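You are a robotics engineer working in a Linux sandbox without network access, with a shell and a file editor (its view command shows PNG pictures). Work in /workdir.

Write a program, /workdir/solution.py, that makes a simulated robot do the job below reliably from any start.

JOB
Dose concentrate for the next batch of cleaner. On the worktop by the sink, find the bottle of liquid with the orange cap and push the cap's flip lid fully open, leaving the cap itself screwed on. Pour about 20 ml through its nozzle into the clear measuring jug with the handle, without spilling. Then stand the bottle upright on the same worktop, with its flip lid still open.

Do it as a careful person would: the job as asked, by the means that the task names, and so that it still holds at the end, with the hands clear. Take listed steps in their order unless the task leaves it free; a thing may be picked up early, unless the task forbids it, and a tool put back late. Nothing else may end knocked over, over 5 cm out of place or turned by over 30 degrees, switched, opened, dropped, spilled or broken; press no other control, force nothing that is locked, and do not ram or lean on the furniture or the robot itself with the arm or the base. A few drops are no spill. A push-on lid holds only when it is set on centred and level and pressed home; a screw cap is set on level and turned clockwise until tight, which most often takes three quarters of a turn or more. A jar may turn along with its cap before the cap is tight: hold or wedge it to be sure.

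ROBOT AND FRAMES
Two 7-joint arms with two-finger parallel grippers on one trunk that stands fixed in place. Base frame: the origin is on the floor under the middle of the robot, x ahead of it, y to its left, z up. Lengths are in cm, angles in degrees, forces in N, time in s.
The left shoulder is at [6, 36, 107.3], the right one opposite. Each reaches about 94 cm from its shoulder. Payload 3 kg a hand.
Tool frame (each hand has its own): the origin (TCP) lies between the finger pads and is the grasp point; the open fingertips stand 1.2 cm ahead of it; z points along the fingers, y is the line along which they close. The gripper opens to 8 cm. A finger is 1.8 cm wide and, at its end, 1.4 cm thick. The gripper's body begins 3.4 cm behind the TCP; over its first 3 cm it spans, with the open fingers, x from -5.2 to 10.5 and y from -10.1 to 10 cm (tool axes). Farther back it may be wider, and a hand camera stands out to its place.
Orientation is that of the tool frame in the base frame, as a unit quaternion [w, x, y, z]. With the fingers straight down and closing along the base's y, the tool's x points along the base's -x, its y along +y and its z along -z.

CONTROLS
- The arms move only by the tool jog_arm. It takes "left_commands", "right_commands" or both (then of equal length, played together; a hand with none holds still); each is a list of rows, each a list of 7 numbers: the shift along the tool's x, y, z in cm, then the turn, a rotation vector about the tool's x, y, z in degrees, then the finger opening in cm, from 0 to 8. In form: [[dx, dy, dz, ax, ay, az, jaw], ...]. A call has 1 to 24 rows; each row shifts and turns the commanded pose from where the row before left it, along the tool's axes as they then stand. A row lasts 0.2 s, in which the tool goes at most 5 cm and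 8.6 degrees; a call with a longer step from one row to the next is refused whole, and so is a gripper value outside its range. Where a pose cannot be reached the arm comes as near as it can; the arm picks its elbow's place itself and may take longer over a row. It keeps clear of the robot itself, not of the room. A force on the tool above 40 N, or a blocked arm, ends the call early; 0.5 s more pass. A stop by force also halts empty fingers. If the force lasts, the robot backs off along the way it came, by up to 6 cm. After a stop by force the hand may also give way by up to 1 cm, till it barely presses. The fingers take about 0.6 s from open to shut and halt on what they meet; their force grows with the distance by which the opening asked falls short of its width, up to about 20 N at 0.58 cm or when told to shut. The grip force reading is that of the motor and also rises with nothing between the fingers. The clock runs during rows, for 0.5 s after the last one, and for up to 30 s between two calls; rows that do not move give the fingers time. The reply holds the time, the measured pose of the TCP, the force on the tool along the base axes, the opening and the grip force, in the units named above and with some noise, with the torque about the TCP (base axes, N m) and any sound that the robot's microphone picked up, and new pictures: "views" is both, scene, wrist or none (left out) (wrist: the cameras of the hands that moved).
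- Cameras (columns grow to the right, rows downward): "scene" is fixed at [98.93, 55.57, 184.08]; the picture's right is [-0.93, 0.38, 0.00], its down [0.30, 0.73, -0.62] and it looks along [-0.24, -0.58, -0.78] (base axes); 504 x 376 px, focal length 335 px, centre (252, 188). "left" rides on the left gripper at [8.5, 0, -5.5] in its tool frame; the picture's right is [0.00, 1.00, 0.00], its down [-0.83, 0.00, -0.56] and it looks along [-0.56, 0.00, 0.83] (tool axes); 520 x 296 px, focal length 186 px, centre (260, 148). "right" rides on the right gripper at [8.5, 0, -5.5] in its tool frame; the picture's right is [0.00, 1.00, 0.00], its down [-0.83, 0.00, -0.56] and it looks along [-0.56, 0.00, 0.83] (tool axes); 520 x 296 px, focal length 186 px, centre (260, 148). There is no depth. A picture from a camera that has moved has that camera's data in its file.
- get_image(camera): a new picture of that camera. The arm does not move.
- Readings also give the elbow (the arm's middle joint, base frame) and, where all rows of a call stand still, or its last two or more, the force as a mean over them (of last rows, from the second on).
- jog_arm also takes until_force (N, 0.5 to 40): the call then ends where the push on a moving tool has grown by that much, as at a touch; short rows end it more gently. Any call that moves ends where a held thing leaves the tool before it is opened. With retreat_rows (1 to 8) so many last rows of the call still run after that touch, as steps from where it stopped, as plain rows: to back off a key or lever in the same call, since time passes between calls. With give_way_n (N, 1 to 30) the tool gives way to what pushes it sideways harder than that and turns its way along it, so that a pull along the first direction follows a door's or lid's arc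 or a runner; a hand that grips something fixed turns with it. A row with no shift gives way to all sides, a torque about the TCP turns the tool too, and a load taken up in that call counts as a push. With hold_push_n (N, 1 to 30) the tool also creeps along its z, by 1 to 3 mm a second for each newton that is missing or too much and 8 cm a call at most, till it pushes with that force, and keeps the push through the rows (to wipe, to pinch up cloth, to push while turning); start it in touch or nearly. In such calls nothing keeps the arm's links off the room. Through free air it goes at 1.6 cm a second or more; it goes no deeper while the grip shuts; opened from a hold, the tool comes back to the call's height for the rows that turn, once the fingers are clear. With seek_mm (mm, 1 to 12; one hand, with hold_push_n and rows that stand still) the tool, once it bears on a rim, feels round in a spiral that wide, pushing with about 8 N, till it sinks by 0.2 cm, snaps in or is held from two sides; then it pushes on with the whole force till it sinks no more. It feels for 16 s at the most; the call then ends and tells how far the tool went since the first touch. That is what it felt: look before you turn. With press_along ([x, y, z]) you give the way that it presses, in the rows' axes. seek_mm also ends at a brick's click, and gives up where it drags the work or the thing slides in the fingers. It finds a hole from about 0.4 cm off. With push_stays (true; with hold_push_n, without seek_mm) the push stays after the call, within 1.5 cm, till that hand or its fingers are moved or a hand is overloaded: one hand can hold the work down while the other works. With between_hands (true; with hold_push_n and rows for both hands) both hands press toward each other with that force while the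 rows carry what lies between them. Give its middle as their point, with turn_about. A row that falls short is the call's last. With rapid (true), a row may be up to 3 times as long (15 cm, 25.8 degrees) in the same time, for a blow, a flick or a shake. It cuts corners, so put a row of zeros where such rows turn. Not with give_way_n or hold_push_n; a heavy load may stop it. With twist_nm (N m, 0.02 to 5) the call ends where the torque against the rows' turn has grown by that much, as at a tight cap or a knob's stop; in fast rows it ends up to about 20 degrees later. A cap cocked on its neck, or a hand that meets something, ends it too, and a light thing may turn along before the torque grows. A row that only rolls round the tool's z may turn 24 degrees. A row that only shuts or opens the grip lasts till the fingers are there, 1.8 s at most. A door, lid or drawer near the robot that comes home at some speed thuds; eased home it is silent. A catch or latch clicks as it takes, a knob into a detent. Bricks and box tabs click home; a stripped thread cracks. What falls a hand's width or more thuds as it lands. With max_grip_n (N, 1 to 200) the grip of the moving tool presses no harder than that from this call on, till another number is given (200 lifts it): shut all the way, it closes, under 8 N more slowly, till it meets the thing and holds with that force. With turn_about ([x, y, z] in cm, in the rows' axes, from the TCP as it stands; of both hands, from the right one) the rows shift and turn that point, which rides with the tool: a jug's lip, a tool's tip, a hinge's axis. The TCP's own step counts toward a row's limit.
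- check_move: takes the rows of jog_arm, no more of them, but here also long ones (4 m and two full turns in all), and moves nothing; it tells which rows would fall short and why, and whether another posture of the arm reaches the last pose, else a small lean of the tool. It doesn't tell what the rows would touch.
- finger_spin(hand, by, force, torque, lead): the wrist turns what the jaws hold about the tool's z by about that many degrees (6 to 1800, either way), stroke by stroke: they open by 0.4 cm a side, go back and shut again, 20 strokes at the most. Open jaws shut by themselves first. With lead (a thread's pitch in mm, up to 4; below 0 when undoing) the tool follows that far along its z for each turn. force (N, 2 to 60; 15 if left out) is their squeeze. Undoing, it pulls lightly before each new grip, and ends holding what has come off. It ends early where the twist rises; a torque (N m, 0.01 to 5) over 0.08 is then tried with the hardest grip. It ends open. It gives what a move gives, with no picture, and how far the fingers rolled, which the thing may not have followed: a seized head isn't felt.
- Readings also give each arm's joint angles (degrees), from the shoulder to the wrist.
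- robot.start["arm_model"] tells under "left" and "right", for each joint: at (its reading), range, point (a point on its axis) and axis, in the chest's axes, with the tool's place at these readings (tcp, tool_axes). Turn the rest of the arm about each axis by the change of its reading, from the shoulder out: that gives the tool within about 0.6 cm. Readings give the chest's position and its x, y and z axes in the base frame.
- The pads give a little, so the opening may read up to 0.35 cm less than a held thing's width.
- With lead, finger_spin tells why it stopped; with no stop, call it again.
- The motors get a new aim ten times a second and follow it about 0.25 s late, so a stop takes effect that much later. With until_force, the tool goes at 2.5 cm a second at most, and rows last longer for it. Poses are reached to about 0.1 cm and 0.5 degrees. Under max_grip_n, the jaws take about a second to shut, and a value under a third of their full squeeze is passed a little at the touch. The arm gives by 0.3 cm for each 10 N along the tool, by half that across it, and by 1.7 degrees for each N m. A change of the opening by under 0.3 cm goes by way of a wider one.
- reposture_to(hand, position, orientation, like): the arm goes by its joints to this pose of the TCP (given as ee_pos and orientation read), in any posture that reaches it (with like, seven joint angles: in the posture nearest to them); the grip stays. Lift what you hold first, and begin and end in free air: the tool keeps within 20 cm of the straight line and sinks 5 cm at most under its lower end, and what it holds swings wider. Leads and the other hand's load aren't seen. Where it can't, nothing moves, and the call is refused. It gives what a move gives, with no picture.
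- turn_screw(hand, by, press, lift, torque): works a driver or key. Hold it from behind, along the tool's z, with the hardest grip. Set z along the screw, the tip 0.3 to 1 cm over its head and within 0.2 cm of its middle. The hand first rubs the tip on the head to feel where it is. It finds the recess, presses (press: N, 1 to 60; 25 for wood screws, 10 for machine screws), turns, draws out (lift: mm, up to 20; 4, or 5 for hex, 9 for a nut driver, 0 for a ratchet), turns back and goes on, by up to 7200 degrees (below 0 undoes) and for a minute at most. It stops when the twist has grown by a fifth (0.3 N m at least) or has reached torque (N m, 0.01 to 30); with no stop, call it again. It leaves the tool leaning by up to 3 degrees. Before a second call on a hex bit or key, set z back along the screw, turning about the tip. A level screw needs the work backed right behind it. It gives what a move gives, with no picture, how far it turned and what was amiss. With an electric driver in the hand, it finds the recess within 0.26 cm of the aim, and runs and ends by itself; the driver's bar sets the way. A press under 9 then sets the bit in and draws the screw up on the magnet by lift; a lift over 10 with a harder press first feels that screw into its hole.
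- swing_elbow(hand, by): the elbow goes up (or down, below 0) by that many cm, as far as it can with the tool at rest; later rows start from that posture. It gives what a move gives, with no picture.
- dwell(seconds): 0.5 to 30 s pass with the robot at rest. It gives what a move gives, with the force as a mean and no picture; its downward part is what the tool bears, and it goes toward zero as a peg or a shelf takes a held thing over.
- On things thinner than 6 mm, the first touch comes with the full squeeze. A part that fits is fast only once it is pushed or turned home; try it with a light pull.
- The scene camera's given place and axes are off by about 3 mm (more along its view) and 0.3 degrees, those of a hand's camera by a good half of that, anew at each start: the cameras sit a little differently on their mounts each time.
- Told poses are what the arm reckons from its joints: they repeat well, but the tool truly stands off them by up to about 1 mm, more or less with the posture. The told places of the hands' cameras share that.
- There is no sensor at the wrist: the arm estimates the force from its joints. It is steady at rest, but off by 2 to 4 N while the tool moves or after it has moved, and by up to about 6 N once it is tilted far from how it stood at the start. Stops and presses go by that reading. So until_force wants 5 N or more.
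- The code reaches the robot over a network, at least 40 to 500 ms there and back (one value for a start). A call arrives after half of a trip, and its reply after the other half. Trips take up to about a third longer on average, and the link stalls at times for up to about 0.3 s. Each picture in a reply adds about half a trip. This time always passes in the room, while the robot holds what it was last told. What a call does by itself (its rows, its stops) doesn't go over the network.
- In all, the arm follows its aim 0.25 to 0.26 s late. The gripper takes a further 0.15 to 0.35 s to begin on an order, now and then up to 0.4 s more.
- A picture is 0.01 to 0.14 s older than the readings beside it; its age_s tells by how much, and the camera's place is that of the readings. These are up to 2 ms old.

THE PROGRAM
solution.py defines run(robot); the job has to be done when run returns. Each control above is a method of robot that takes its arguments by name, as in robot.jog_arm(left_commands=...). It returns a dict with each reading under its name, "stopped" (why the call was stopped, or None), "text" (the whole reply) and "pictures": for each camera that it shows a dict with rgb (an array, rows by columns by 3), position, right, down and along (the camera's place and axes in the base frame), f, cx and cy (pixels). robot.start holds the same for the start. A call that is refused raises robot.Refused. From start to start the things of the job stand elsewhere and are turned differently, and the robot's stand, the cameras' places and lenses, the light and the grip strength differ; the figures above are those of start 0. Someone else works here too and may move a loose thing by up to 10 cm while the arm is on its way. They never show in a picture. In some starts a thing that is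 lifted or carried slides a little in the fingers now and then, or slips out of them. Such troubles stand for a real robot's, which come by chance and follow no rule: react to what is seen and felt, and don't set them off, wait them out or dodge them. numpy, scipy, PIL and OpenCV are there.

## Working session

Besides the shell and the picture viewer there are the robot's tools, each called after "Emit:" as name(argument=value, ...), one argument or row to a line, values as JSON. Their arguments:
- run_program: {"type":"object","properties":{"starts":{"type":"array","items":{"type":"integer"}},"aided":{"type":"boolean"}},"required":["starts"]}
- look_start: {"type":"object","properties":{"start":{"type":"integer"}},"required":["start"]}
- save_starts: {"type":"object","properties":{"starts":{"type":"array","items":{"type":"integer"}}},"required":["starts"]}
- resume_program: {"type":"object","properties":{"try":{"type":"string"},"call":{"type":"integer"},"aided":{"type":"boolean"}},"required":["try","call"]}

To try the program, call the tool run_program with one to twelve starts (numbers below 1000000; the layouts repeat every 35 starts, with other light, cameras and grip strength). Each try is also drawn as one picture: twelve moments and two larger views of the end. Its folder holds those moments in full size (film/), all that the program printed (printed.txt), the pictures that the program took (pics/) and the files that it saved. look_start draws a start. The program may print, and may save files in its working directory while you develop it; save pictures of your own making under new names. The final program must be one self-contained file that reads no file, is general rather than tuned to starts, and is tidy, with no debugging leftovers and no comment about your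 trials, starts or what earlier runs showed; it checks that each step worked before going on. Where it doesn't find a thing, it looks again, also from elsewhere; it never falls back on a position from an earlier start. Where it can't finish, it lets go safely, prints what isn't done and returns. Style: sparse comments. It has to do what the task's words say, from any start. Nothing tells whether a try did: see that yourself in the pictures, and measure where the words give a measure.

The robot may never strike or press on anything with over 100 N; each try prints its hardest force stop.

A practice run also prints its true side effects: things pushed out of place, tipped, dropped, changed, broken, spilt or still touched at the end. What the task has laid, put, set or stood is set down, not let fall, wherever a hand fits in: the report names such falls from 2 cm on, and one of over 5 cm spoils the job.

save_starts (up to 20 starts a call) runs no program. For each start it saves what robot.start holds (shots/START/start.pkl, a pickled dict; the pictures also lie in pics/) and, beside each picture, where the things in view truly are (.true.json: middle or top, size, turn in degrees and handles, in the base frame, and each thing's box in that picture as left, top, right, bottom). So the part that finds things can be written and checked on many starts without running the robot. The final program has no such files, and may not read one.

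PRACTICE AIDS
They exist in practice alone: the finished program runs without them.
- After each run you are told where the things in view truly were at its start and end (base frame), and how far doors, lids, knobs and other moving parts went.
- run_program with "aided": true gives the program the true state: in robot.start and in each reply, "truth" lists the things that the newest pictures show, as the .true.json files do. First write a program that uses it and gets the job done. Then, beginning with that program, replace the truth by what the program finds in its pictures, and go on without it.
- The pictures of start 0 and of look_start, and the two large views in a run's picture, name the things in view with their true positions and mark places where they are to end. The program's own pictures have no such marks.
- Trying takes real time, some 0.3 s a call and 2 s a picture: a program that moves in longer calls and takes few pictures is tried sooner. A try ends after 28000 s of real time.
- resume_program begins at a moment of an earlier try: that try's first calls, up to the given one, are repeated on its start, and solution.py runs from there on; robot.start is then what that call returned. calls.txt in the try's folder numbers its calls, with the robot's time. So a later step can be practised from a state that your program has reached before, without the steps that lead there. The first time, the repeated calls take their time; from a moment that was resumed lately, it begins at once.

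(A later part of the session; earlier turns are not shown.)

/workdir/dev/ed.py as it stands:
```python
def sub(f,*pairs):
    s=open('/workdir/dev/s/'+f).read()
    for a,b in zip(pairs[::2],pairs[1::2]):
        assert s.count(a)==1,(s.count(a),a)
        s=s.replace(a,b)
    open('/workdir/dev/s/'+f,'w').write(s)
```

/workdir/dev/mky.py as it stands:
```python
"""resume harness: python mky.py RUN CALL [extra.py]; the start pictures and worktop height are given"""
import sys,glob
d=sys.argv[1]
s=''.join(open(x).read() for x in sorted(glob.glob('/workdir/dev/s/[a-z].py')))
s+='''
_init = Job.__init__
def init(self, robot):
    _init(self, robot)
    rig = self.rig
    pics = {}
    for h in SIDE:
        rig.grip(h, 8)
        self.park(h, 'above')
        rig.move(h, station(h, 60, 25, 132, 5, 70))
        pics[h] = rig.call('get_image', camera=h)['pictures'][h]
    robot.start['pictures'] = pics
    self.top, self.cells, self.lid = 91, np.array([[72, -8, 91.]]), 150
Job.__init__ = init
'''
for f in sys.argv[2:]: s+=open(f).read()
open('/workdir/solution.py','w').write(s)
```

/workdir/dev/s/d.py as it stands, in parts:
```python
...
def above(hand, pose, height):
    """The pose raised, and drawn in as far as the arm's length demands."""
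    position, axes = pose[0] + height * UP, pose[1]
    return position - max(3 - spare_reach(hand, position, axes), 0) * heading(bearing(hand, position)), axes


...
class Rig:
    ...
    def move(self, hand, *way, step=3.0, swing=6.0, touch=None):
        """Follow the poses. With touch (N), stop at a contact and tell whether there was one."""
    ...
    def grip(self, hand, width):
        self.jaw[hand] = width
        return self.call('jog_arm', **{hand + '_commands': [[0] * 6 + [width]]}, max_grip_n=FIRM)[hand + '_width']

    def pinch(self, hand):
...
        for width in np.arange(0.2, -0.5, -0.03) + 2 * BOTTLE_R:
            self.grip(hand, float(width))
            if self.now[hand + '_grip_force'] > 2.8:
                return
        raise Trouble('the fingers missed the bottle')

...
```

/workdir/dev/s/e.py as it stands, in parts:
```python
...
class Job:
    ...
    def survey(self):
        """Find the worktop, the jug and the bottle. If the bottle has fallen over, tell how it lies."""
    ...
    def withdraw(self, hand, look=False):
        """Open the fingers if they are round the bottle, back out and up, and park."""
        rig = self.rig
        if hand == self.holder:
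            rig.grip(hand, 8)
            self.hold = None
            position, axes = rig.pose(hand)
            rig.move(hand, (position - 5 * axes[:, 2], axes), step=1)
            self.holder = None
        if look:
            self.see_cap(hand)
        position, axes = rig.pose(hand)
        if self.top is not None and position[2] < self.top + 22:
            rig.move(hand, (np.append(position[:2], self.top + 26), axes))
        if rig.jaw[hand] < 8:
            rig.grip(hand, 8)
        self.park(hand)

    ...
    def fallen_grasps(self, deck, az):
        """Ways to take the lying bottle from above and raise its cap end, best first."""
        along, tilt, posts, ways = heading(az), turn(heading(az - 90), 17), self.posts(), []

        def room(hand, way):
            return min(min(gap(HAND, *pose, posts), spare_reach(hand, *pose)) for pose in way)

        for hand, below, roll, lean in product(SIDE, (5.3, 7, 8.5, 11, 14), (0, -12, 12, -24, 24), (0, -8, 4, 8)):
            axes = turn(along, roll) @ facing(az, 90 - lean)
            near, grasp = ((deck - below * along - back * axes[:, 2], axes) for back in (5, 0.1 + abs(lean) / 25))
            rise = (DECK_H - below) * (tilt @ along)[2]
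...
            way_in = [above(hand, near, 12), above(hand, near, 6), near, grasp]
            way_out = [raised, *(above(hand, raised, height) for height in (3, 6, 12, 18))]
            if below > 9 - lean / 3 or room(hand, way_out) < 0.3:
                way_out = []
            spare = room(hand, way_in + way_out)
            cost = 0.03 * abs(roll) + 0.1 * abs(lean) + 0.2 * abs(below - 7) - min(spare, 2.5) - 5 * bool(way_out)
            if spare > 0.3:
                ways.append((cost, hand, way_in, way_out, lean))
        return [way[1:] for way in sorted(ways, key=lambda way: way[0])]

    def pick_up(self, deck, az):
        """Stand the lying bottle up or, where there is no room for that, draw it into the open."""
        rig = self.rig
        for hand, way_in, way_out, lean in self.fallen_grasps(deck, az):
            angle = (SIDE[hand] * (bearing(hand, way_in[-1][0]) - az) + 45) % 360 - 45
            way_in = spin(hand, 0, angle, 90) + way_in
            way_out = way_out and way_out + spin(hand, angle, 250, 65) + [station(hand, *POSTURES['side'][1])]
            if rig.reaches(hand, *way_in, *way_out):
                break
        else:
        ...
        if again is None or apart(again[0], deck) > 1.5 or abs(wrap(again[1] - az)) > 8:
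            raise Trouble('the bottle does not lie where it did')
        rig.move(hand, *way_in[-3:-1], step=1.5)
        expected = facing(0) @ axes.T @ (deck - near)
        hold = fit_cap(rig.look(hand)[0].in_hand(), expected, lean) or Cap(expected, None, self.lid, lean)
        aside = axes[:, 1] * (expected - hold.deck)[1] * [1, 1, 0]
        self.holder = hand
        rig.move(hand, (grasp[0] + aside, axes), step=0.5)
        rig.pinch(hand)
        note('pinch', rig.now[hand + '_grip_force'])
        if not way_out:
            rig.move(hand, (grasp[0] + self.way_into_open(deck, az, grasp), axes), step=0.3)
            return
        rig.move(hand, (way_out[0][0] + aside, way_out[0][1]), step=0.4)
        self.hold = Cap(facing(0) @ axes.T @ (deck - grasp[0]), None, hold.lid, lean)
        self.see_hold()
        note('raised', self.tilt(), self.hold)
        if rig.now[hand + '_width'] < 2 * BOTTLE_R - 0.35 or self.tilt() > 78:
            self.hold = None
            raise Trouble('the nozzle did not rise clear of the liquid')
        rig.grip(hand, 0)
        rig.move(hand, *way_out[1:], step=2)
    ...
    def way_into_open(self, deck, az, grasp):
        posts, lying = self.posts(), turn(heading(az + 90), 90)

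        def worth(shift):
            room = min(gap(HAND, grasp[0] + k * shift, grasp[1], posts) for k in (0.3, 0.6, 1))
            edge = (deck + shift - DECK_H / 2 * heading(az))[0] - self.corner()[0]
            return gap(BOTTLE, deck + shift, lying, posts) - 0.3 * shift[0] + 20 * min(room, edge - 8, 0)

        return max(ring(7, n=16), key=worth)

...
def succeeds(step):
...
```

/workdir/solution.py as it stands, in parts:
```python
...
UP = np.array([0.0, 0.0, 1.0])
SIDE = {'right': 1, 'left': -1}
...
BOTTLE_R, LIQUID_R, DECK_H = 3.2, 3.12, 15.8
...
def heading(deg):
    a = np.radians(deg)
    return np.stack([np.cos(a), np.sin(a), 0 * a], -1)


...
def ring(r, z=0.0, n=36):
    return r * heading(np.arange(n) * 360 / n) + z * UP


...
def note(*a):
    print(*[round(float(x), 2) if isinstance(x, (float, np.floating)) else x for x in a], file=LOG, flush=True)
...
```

Emit:
resume_program(
  try="024_start10",
  call=110,
)

```text
start 10: the program ran to its end; ended at 210 s after 34 calls; force stops 0; side effects: concentrate bottle tipped; concentrate bottle was dropped, not set down; picture: runs/032_start10/film.png
truly, at the start (base frame, cm): flip lid of the concentrate bottle middle [76.0, -19.4, 107.3], turned to -0.0 degrees (shut 0.0, open 150.0); concentrate bottle middle [76.0, -19.4, 98.8], turned 155.0 degrees; measuring jug middle [74.1, 13.2, 98.2], turned -2.0 degrees; right sink unit worktop top [90.8, -14.2, 91.0], turned -90.0 degrees; orange cap middle [76.0, -19.4, 106.3], turned 155.0 degrees
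truly, at the end (base frame, cm): flip lid of the concentrate bottle middle [86.7, -0.6, 94.8], turned to 150.0 degrees (shut 0.0, open 150.0); concentrate bottle middle [78.5, 2.4, 94.1], turned 87.0 degrees; measuring jug middle [74.1, 13.2, 98.2], turned -2.0 degrees; right sink unit worktop top [90.8, -14.2, 91.0], turned -90.0 degrees; orange cap middle [86.0, 2.0, 94.1], turned 87.0 degrees; steel pot middle [91.9, -15.0, 96.5], turned 0.0 degrees; stirring paddle middle [91.9, -17.0, 100.1], turned 0.0 degrees; top right sink unit drawer middle [84.5, -17.8, 77.8], slid to 0.0 (shut 0.0, open 47.5); empty stock bottle middle [107.9, -13.0, 98.8], turned -70.0 degrees; white cap middle [107.9, -13.0, 106.3], turned -70.0 degrees; flip lid of the empty stock bottle middle [107.9, -13.0, 107.3], turned to -0.0 degrees (shut 0.0, open 150.0); batch pad middle [77.0, -31.0, 91.4], turned -90.0 degrees; second right sink unit drawer middle [84.5, -17.8, 63.5], slid to 0.0 (shut 0.0, open 47.5); ink pad middle [98.0, -35.0, 91.8], turned -90.0 degrees
truly, parts that move: flip lid of the concentrate bottle turns from 0 (shut) to 150 (open) degrees: -0 at the start, -0 to 150 on the way, 150 at the end; flip lid of the empty stock bottle turns from 0 (shut) to 150 (open) degrees: -0 at the start, -0 to -0 on the way, -0 at the end; top right sink unit drawer slides from 0 (shut) to 475 (open) mm: 0 at the start, 0 to 0 on the way, 0 at the end; second right sink unit drawer slides from 0 (shut) to 475 (open) mm: 0 at the start, 0 to 0 on the way, 0 at the end
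6.36 1.7 0.3/6.4 0.0/6.4 0.4/6.4
6.33 1.2 3.2/6.37 3.1/6.37 3.5/6.37
6.36 1.0 0.2/6.37 0.2/6.37 0.3/6.37
6.33 1.5 0.1/6.37 0.0/6.37 0.1/6.37
6.30 1.1 4.1/6.37 3.8/6.37 3.7/6.37
6.36 1.2 0.3/6.37 0.5/6.37 0.1/6.37
6.33 5.7 0.2/6.37 0.1/6.37 0.0/6.37
6.30 1.2 4.0/6.37 4.0/6.37 3.8/6.37
```

```bash
cd /workdir/dev; python - <<'E'
from ed import sub
sub('d.py',
'''        """Close on the bottle bit by bit, too lightly to press out its liquid."""
        for width in np.arange(0.2, -0.5, -0.03) + 2 * BOTTLE_R:
            self.grip(hand, float(width))
            if self.now[hand + '_grip_force'] > 2.8:
''','''        """Close on the bottle too lightly to press out its liquid. Only long finger moves are smooth."""
        for width in 2 * BOTTLE_R - np.arange(0, 0.6, 0.03):
            self.grip(hand, 7.2)
            self.grip(hand, float(width))
            if self.now[hand + '_grip_force'] > 2.6:
''')
sub('e.py',
"raised = grasp[0] + np.append(-3.5 * axes[:2, 2], rise), tilt @ axes","raised = grasp[0] + (DECK_H - below) * (tilt @ along)[2] * UP + ahead * along, tilt @ axes",
"            rise = (DECK_H - below) * (tilt @ along)[2]\n","",
"for hand, below, roll, lean in product(SIDE, (5.3, 7, 8.5, 11, 14), (0, -12, 12, -24, 24), (0, -8, 4, 8)):",
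"for hand, below, roll, lean, ahead in product(SIDE, (5, 7, 8.5, 11, 14), range(-24, 25, 12), (-8, 0, 4, 8), (-1, 1)):",
"cost = 0.03 * abs(roll) + 0.1 * abs(lean) + 0.2 * abs(below - 7) - min(spare, 2.5) - 5 * bool(way_out)",
"cost = 0.03 * abs(roll) + 0.1 * abs(lean) + 0.2 * ahead - min(spare, 2.5) - 5 * bool(way_out)",
"0.1 + abs(lean) / 25","0.25 + abs(lean) / 30",
"""        rig.pinch(hand)
        note('pinch', rig.now[hand + '_grip_force'])
""","",
"""        rig.move(hand, (way_out[0][0] + aside""","""        rig.pinch(hand)
        note('pinch', rig.now[hand + '_grip_force'], rig.jaw[hand], rig.now[hand + '_width'])
        rig.move(hand, (way_out[0][0] + aside""",
"return max(ring(7, n=16), key=worth)","return max(np.c_[[-6, -3.5, 3.5, 6]] * heading(az + 90), key=worth)",
"draw it into the open","roll it into the open",
"rig.move(hand, (np.append(position[:2], self.top + 26), axes))","rig.move(hand, above(hand, (position, axes), self.top + 26 - position[2]))")
E
cat > y1.py <<'E'
def run(robot):
    job = Job(robot)
    def step():
        fallen = job.survey()
        if fallen: job.pick_up(*fallen)
        else: print('upright'); job.ok = True
    job.ok = False
    for _ in range(4):
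        if not job.ok: succeeds(step); succeeds(job.stand_down)
E
python mky.py 021_start10 y1.py; python -m py_compile ../solution.py
```

```text
(no output)
```

Emit:
resume_program(
  try="021_start10",
  call=102,
  aided=true,
)

```text
start 10: the program ran to its end; ended at 297 s after 82 calls; force stops 0; side effects: concentrate bottle was dropped, not set down; concentrate bottle was let fall 9 cm into its place; picture: runs/033_start10/film.png
truly, at the start (base frame, cm): flip lid of the concentrate bottle middle [76.0, -19.4, 107.3], turned to -0.0 degrees (shut 0.0, open 150.0); concentrate bottle middle [76.0, -19.4, 98.8], turned 155.0 degrees; measuring jug middle [74.1, 13.2, 98.2], turned -2.0 degrees; right sink unit worktop top [90.8, -14.2, 91.0], turned -90.0 degrees; orange cap middle [76.0, -19.4, 106.3], turned 155.0 degrees
truly, at the end (base frame, cm): flip lid of the concentrate bottle middle [68.1, -2.7, 107.0], turned to 150.0 degrees (shut 0.0, open 150.0); concentrate bottle middle [67.2, -0.2, 98.8], turned -159.0 degrees; measuring jug middle [74.1, 13.2, 98.2], turned -2.0 degrees; right sink unit worktop top [90.8, -14.2, 91.0], turned -90.0 degrees; orange cap middle [67.2, -0.2, 106.3], turned -159.0 degrees
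truly, parts that move: flip lid of the concentrate bottle turns from 0 (shut) to 150 (open) degrees: -0 at the start, -0 to 150 on the way, 150 at the end; flip lid of the empty stock bottle turns from 0 (shut) to 150 (open) degrees: -0 at the start, -0 to -0 on the way, -0 at the end; top right sink unit drawer slides from 0 (shut) to 475 (open) mm: 0 at the start, 0 to 0 on the way, 0 at the end; second right sink unit drawer slides from 0 (shut) to 475 (open) mm: 0 at the start, 0 to 0 on the way, 0 at the end
upright
```

Emit:
resume_program(
  try="021_start1",
  call=148,
  aided=true,
)

```text
start 1: the program ran to its end; ended at 467 s after 163 calls; force stops 0; side effects: concentrate bottle tipped; concentrate bottle was dropped, not set down; concentrate bottle was let fall 14 cm into its place; picture: runs/034_start1/film.png
truly, at the start (base frame, cm): flip lid of the concentrate bottle middle [76.1, -14.8, 107.3], turned to -0.0 degrees (shut 0.0, open 150.0); concentrate bottle middle [76.1, -14.8, 98.8], turned -33.0 degrees; measuring jug middle [76.2, 10.5, 98.2], turned -16.0 degrees; right sink unit worktop top [90.8, -9.2, 91.0], turned -90.0 degrees; orange cap middle [76.1, -14.8, 106.3], turned -33.0 degrees; batch pad middle [77.0, -26.0, 91.4], turned -90.0 degrees
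truly, at the end (base frame, cm): flip lid of the concentrate bottle middle [82.4, -8.0, 94.1], turned to 150.0 degrees (shut 0.0, open 150.0); concentrate bottle middle [76.3, -1.8, 94.2], turned -124.0 degrees; measuring jug middle [76.2, 10.6, 98.2], turned -16.0 degrees; right sink unit worktop top [90.8, -9.2, 91.0], turned -90.0 degrees; batch pad middle [77.0, -26.0, 91.4], turned -90.0 degrees; orange cap middle [82.9, -5.3, 94.2], turned -124.0 degrees
truly, parts that move: flip lid of the concentrate bottle turns from 0 (shut) to 150 (open) degrees: -0 at the start, -0 to 150 on the way, 150 at the end; flip lid of the empty stock bottle turns from 0 (shut) to 150 (open) degrees: -0 at the start, -0 to -0 on the way, -0 at the end; top right sink unit drawer slides from 0 (shut) to 475 (open) mm: 0 at the start, 0 to 0 on the way, 0 at the end; second right sink unit drawer slides from 0 (shut) to 475 (open) mm: 0 at the start, 0 to 0 on the way, 0 at the end
Trouble: stopped in row 3 (right hand): the held thing left the tool; the commanded pose is now the measured one.
Trouble: stopped in row 5 (right hand): the held thing left the tool; the commanded pose is now the measured one.
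Trouble: the bottle slipped out of the fingers.
```

```bash
cd /workdir/dev; for d in $(ls -d ../runs/*/ | tail -2); do echo $d; grep -E "^(fallen|check|pickup|pinch|raised|TROUBLE|SHOT|spot|carry|   #)" ${d}log.txt | cut -c1-110; done
```

```text
../runs/033_start10/
fallen [86.8  1.7 94.2] -4.0 0.79
check every row is in reach
pickup right [81.73  1.85 94.67] [ 0.17  0.39 -0.9 ] 8 30.55 9
fallen [86.5  1.6 94.2] -4.0 0.76
pinch 4.3 6.25 6.32
raised 71.5 Cap(deck=array([1.15, 0.03, 4.74]), tab=np.float64(49.90837711176869), lid=np.float64(149.60831988
spot [ 65.8   -1.3  106.65] 6.85 right
carry 10.33
   # stopped in row 10 (right hand): the force on the tool changed by as much as was asked; the commanded pose
fallen [66.4   3.7  94.05] 110.8 0.22
../runs/034_start1/
fallen [85.4 -2.2 94.2] 347.6 0.75
check every row is in reach
pickup right [80.46 -1.27 94.55] [ 0.16  0.38 -0.91] 4 37.4 0
fallen [85.2 -2.3 94.2] 346.8 0.85
fallen [82.8 -8.6 94.2] 327.6 0.73
check every row is in reach
pickup right [78.52 -6.01 94.43] [ 0.22  0.34 -0.91] 0 54.87 9
fallen [82.7 -8.3 94.2] 330.0 0.82
pinch 2.9 6.31 6.34
   # stopped in row 3 (right hand): the held thing left the tool; the commanded pose is now the measured one
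TROUBLE stopped in row 3 (right hand): the held thing left the tool; the commanded pose is now the measured on
fallen [82.8 -8.7 94.2] 328.4 0.73
check every row is in reach
pickup right [78.49 -6.17 94.43] [ 0.21  0.35 -0.91] 0 53.97 9
fallen [82.7 -8.7 94.2] 328.4 0.8
pinch 3.1 6.25 6.31
   # stopped in row 5 (right hand): the held thing left the tool; the commanded pose is now the measured one
TROUBLE stopped in row 5 (right hand): the held thing left the tool; the commanded pose is now the measured on
fallen [82.4 -8.5 94.2] 327.6 0.74
check every row is in reach
pickup right [78.12 -5.91 94.43] [ 0.22  0.34 -0.91] 0 55.05 9
fallen [82.3 -8.2 94.2] 329.2 0.8
pinch 2.8 6.28 6.3
raised 72.83 Cap(deck=array([ 0.25, -0.  ,  5.  ]), tab=None, lid=np.float64(149.37678257370357), lean=0)
TROUBLE the bottle slipped out of the fingers
```

```bash
cd /workdir/dev; grep -B1 -A7 "^pinch" ../runs/034_start1/log.txt | grep -vE "^TROUBLE|#|jog_ l" | cut -c1-125;  grep -B1 -A24 "^pinch" ../runs/033_start10/log.txt | grep -vE "^TROUBLE|#|jog_ l" | cut -c1-125
```

```text
  > 70 323.4 jog_ r [78.5 -6.2 94.4] q [  13   42   10   83   13   37 -138] el 126 F [-1.2, -0.4, 2.2] w 6.34
pinch 2.9 6.31 6.34
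  > 71 324.4 jog_ r [78.4 -6.  95.1] q [  14   40    9   85   11   35 -137] el 126 F [-1.4, 1.9, 0.4] w 6.27
   T orange cap [82.4, -7.9, 94.2] tab 150.0 tilt 90
   T orange cap [82.3, -7.9, 94.2] tab 150.0 tilt 90
  > 73 327.1 jog_ r [78.4 -6.  95. ] q [  14   40    9   85   11   35 -137] el 126 F [-1.8, 2.2, 1.2] w 7.96
--
  > 112 381.1 jog_ r [78.4 -6.3 94.4] q [  13   41   10   83   14   38 -139] el 126 F [-1.6, 0.9, 3.2] w 6.31
pinch 3.1 6.25 6.31
  > 113 382.5 jog_ r [78.1 -6.2 95.5] q [  15   39    7   87   11   33 -138] el 127 F [-1.6, 2.3, 0.6] w 6.22
   T orange cap [82.0, -7.8, 94.2] tab 149.0 tilt 90
   T orange cap [82.0, -7.8, 94.2] tab 150.0 tilt 90
  > 115 385.2 jog_ r [78.  -6.2 95.5] q [  15   39    7   87   11   33 -138] el 127 F [-2.7, 2.6, 0.8] w 8.0
--
   T orange cap [81.8, -7.7, 94.1] tab 151.0 tilt 90
pinch 2.8 6.28 6.3
  > 153 438.9 jog_ r [77.4 -5.2 97.6] q [  25   35   -2   94    3   23 -130] el 129 F [-2.0, 1.6, 2.0] w 6.24
   T orange cap [82.4, -6.5, 94.2] tab 149.0 tilt 90
cap [ -0.11  -0.16   5.18 126.51  86.45  16.95] 176.86 3.5 False
cap [ -0.21  -0.26   4.89 145.87 129.59 -16.19] 257.11 4.09 False
cap [ -0.34  -0.18   5.06 139.9  105.32   0.  ] 176.32 4.07 False
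cap [ -0.15  -0.3    4.01 161.39  58.83 -32.46] 111.36 3.94 False
raised 72.83 Cap(deck=array([ 0.25, -0.  ,  5.  ]), tab=None, lid=np.float64(149.37678257370357), lean=0)
  > 44 215.1 jog_ r [81.7  1.8 94.6] q [  18   58   10   54   12   51 -158] el 117 F [0.0, 0.1, 0.4] w 6.32
pinch 4.3 6.25 6.32
  > 45 217.6 jog_ r [82.7  1.8 97.8] q [  20   49    8   70    8   28 -160] el 122 F [0.1, 1.2, -4.6] w 6.32
   T orange cap [87.0, 1.8, 98.7] tab 44.0 tilt 71
   T orange cap [87.0, 1.8, 98.8] tab 44.0 tilt 71
cap [  1.15   0.03   4.74  49.91 149.61   6.75] 562.49 0.21 True
raised 71.5 Cap(deck=array([1.15, 0.03, 4.74]), tab=np.float64(49.90837711176869), lid=np.float64(149.60831988939202), lean=n
  > 47 220.1 jog_ r [82.8  1.9 97.8] q [  20   50    8   70    8   28 -160] el 122 F [0.6, 1.7, -2.8] w 6.27
   T orange cap [87.0, 1.8, 98.7] tab 44.0 tilt 71
  > 48 225.5 jog_ r [ 67.  -16.8 122.7] q [  18   -1    0  105   -5   50 -145] el 139 F [0.5, 2.0, -4.5] w 6.16
   T orange cap [70.6, -17.6, 123.5] tab 16.0 tilt 65
  > 49 231.0 jog_ r [ 56.6 -30.  127.9] q [  9   2   6  86 -21 107 -57] el 139 F [0.4, 1.3, -3.5] w 6.16
   T orange cap [55.4, -33.3, 128.8] tab -86.0 tilt 64
  > 50 236.4 jog_ r [ 56.6 -29.4 127.6] q [  3  -3  -6  93  27 100  65] el 139 F [-0.6, 0.7, -1.7] w 6.16
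   T orange cap [55.2, -26.1, 128.7] tab 139.0 tilt 59
  > 51 239.8 jog_ r [ 55.8 -22.  124. ] q [  8 -26  -4 142 104  52  61] el 139 F [-0.3, 1.2, -3.0] w 6.16
   T orange cap [56.3, -21.1, 127.2] tab 100.0 tilt 3
cap [  0.58  -0.02   3.96 100.84 115.74  -4.89] 42.05 0.58 True
cap [  0.7   -0.01   3.94  44.31 150.25  -1.02] 460.75 0.21 False
cap [  0.69  -0.01   3.94  44.55 149.59  -1.66] 792.45 0.25 False
cap [  0.69  -0.01   3.94  44.63 149.44  -1.82] 853.69 0.32 True
spot [ 65.8   -1.3  106.65] 6.85 right
carry 10.33
  > 53 246.4 jog_ r [ 65.6  -1.8 123.8] q [ 16   5   4 113 118  60  51] el 138 F [0.8, 0.1, -2.1] w 6.16
   T orange cap [65.6, -1.4, 127.2] tab 115.0 tilt 8
cap [  0.59  -0.02   4.03  99.57 118.47  -2.34] 55.53 0.5 True
```

```bash
cd /workdir/dev; wc -l s/*.py; cat mk.sh; cat s/a.py s/d.py
```

```text
   87 s/a.py
  238 s/b.py
   80 s/c.py
  123 s/d.py
  641 s/e.py
   30 s/z.py
 1199 total
cat /workdir/dev/s/[a-z].py > /workdir/solution.py; python -m py_compile /workdir/solution.py
"""Open the orange flip lid, dose 20 ml into the measuring jug and stand the bottle up again."""
import copy
from dataclasses import dataclass
from functools import cached_property
from itertools import product

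import cv2
import numpy as np
from scipy.optimize import least_squares
from scipy.spatial.transform import Rotation

DOSE = 20.0
UP = np.array([0.0, 0.0, 1.0])
SIDE = {'right': 1, 'left': -1}
OTHER = {'right': 'left', 'left': 'right'}

# Sizes in cm. The bottle is located by its deck: the top of the cap, level with the hinge.
BOTTLE_R, LIQUID_R, DECK_H = 3.2, 3.12, 15.8
HIGH_GRIP, LOW_GRIP = 6.3, 7.9  # below the deck: for seeing the lid, for carrying
CAP_R, NOZZLE_H, LID_OPEN = 1.255, 0.5, 150
JUG, POT = (4.86, 5.85, 14.45), (3.37, 3.8, 10.9)  # foot radius, rim radius, height
LOW_CARRY, HIGH_CARRY = 2.5, JUG[2] + 4

# The nozzle runs only under a squeeze, and the stream dies away with this time constant (s).
POUR_TILT, SQUEEZE_N, FLOW_TIME = 140, 14, 4.6
FIRM = 200  # the grip limit that means none


class Trouble(Exception):
    """A step did not work out."""


def unit(v):
    v = np.asarray(v, float)
    return v / np.linalg.norm(v, axis=-1, keepdims=True)


def heading(deg):
    a = np.radians(deg)
    return np.stack([np.cos(a), np.sin(a), 0 * a], -1)


def azimuth(v):
    return np.degrees(np.arctan2(v[..., 1], v[..., 0]))


def apart(a, b):
    return np.linalg.norm((a - b)[..., :2], axis=-1)


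def wrap(deg):
    return (deg + 180) % 360 - 180


def turn(axis, deg):
    return Rotation.from_rotvec(unit(axis) * np.radians(deg)).as_matrix()


def facing(az, down=0):
    """Tool axes with the camera on top and the fingers pitched down."""
    return turn(UP, az) @ turn([0, 1, 0], down) @ np.array([[0, 0, 1], [0, -1, 0], [1, 0, 0]])


def ring(r, z=0.0, n=36):
    return r * heading(np.arange(n) * 360 / n) + z * UP


def lattice(step, n, dims=2):
    g = np.mgrid[(slice(-n, n + 1),) * dims].reshape(dims, -1).T * step
    return np.pad(g, ((0, 0), (0, 3 - dims)))


def sample(image, uv):
    flat = uv.reshape(-1, 2).astype(np.float32)
    padded = np.pad(flat, ((0, -len(flat) % 1024), (0, 0))).reshape(-1, 1024, 2)
    out = cv2.remap(image, padded, None, cv2.INTER_LINEAR)
    return out.reshape(-1, *image.shape[2:])[:len(flat)].reshape(uv.shape[:-1] + image.shape[2:])


def blur(image, sigma):
    return cv2.GaussianBlur(image, (0, 0), sigma)


def gradient(image):
    return np.dstack([cv2.Scharr(image, cv2.CV_32F, 1, 0), cv2.Scharr(image, cv2.CV_32F, 0, 1)])


# ---------------------------------------------------------------- clearance

# The open hand (tool axes) and the bottle (from its deck) as balls: x, y, z, radius.
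HAND = np.array([(0, s * y, z, r) for s in (-1, 1) for y, z, r in
                 ((4.7, 0.5, 0.9), (5.1, -1, 1.1), (5.5, -2.5, 1.1), (8, -5.7, 3), (8, -8, 3), (3, -6.4, 3))]
                + [(-3.8, 0, -6.2, 2.2), (9.1, 0, -6.6, 2.4)] + [(0, 0, z, 5.5) for z in (-13, -17, -21, -25)])
BOTTLE = np.array([(0, 0, -0.7, 1.4), *((0, 0, z, BOTTLE_R) for z in (-4.5, -6, -8, -10, -12, -14.5))])


def shoulder(hand):
    return np.array([6, -36 * SIDE[hand], 107.3])


def bearing(hand, point):
    return azimuth(point - shoulder(hand))


def gap(balls, position, axes, posts):
    """Least distance from the placed balls to upright posts (x, y, radius, bottom, top)."""
    middles = (position[..., None, :] + balls[:, :3] @ axes.T)[..., None, :]
    flat = apart(middles, posts[:, :3]) - posts[:, 2]
    tall = np.maximum(middles[..., 2] - posts[:, 4], posts[:, 3] - middles[..., 2])
    distance = np.hypot(np.maximum(flat, 0), np.maximum(tall, 0)) + np.minimum(np.maximum(flat, tall), 0)
    return (distance.min(-1) - balls[:, 3]).min(-1)


def beside(deck, az, below=HIGH_GRIP, back=0.0):
    """The pose that holds the standing bottle, or stands back from it."""
    return deck - below * UP - (0.15 + back) * heading(az), facing(az)


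def spare_reach(hand, position, axes):
    x, y, z = (shoulder(hand) - position) @ axes
    return 71 - np.hypot(np.hypot(x, y) - 8.8, z + 20.7)


def above(hand, pose, height):
    """The pose raised, and drawn in as far as the arm's length demands."""
    position, axes = pose[0] + height * UP, pose[1]
    return position - max(3 - spare_reach(hand, position, axes), 0) * heading(bearing(hand, position)), axes


# ---------------------------------------------------------------- moving

class Rig:
    def __init__(self, robot):
        self.robot = robot
        self.now = dict(robot.start)
        self.jaw = dict.fromkeys(SIDE, 8.0)
        self.offset = dict.fromkeys(('scene', *SIDE), np.zeros(3))

    def call(self, control, **arguments):
        try:
            reply = getattr(self.robot, control)(**arguments)
        except self.robot.Refused as refusal:
            raise Trouble(f'a move was refused ({refusal})') from None
        self.now.update(reply)
        return reply

    def look(self, *cameras):
        return [View(c, self.call('get_image', camera=c)['pictures'][c], self.offset[c]) for c in cameras]

    def pose(self, hand):
        w, x, y, z = self.now[hand + '_orientation']
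        return np.array(self.now[hand + '_ee_pos'], float), Rotation.from_quat([x, y, z, w]).as_matrix()

    def rows(self, hand, way, step, swing):
        position, axes = self.pose(hand)
        rows = []
        for goal, goal_axes in way:
            twist = Rotation.from_matrix(axes.T @ goal_axes).as_rotvec()
            n = 1 + int(max(np.linalg.norm(goal - position) / step, np.degrees(np.linalg.norm(twist)) / swing))
            for _ in range(n):
                rows.append(np.r_[axes.T @ (goal - position) / n, np.degrees(twist) / n, self.jaw[hand]].tolist())
                axes = axes @ Rotation.from_rotvec(twist / n).as_matrix()
            position = goal
        return rows

    def move(self, hand, *way, step=3.0, swing=6.0, touch=None):
        """Follow the poses. With touch (N), stop at a contact and tell whether there was one."""
        rows = self.rows(hand, way, step, swing)
        options = {'until_force': touch} if touch else {}
        for i in range(0, len(rows), 24):
            reply = self.call('jog_arm', **{hand + '_commands': rows[i:i + 24]}, **options)
            if reply['stopped'] and touch:
                return True
            if reply['stopped'] or 'out of reach' in reply['text']:
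                raise Trouble(reply['stopped'] or f'the {hand} hand fell short')
        return False

    def reaches(self, hand, *way):
        reply = self.call('check_move', **{hand + '_commands': self.rows(hand, way, 100, 170)})
        note('check', reply['text'][:250])
        return 'would fall short' not in reply['text']

    def grip(self, hand, width):
        self.jaw[hand] = width
        return self.call('jog_arm', **{hand + '_commands': [[0] * 6 + [width]]}, max_grip_n=FIRM)[hand + '_width']

    def pinch(self, hand):
        """Close on the bottle too lightly to press out its liquid. Only long finger moves are smooth."""
        for width in 2 * BOTTLE_R - np.arange(0, 0.6, 0.03):
            self.grip(hand, 7.2)
            self.grip(hand, float(width))
            if self.now[hand + '_grip_force'] > 2.6:
                return
        raise Trouble('the fingers missed the bottle')

    def press(self, hand, newtons):
        """Set the limit on the grip, and tell the force reached."""
        return self.call('jog_arm', **{hand + '_commands': [[0] * 7] * 3}, max_grip_n=newtons)[hand + '_grip_force']

    def wait(self, seconds):
        if seconds >= 0.5:
            self.call('dwell', seconds=float(seconds))

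    def reposture(self, hand, pose, like):
        x, y, z, w = Rotation.from_matrix(pose[1]).as_quat().tolist()
        reply = self.call('reposture_to', hand=hand, position=pose[0].tolist(), orientation=[w, x, y, z], like=like)
        if reply['stopped']:
            raise Trouble(reply['stopped'])
```

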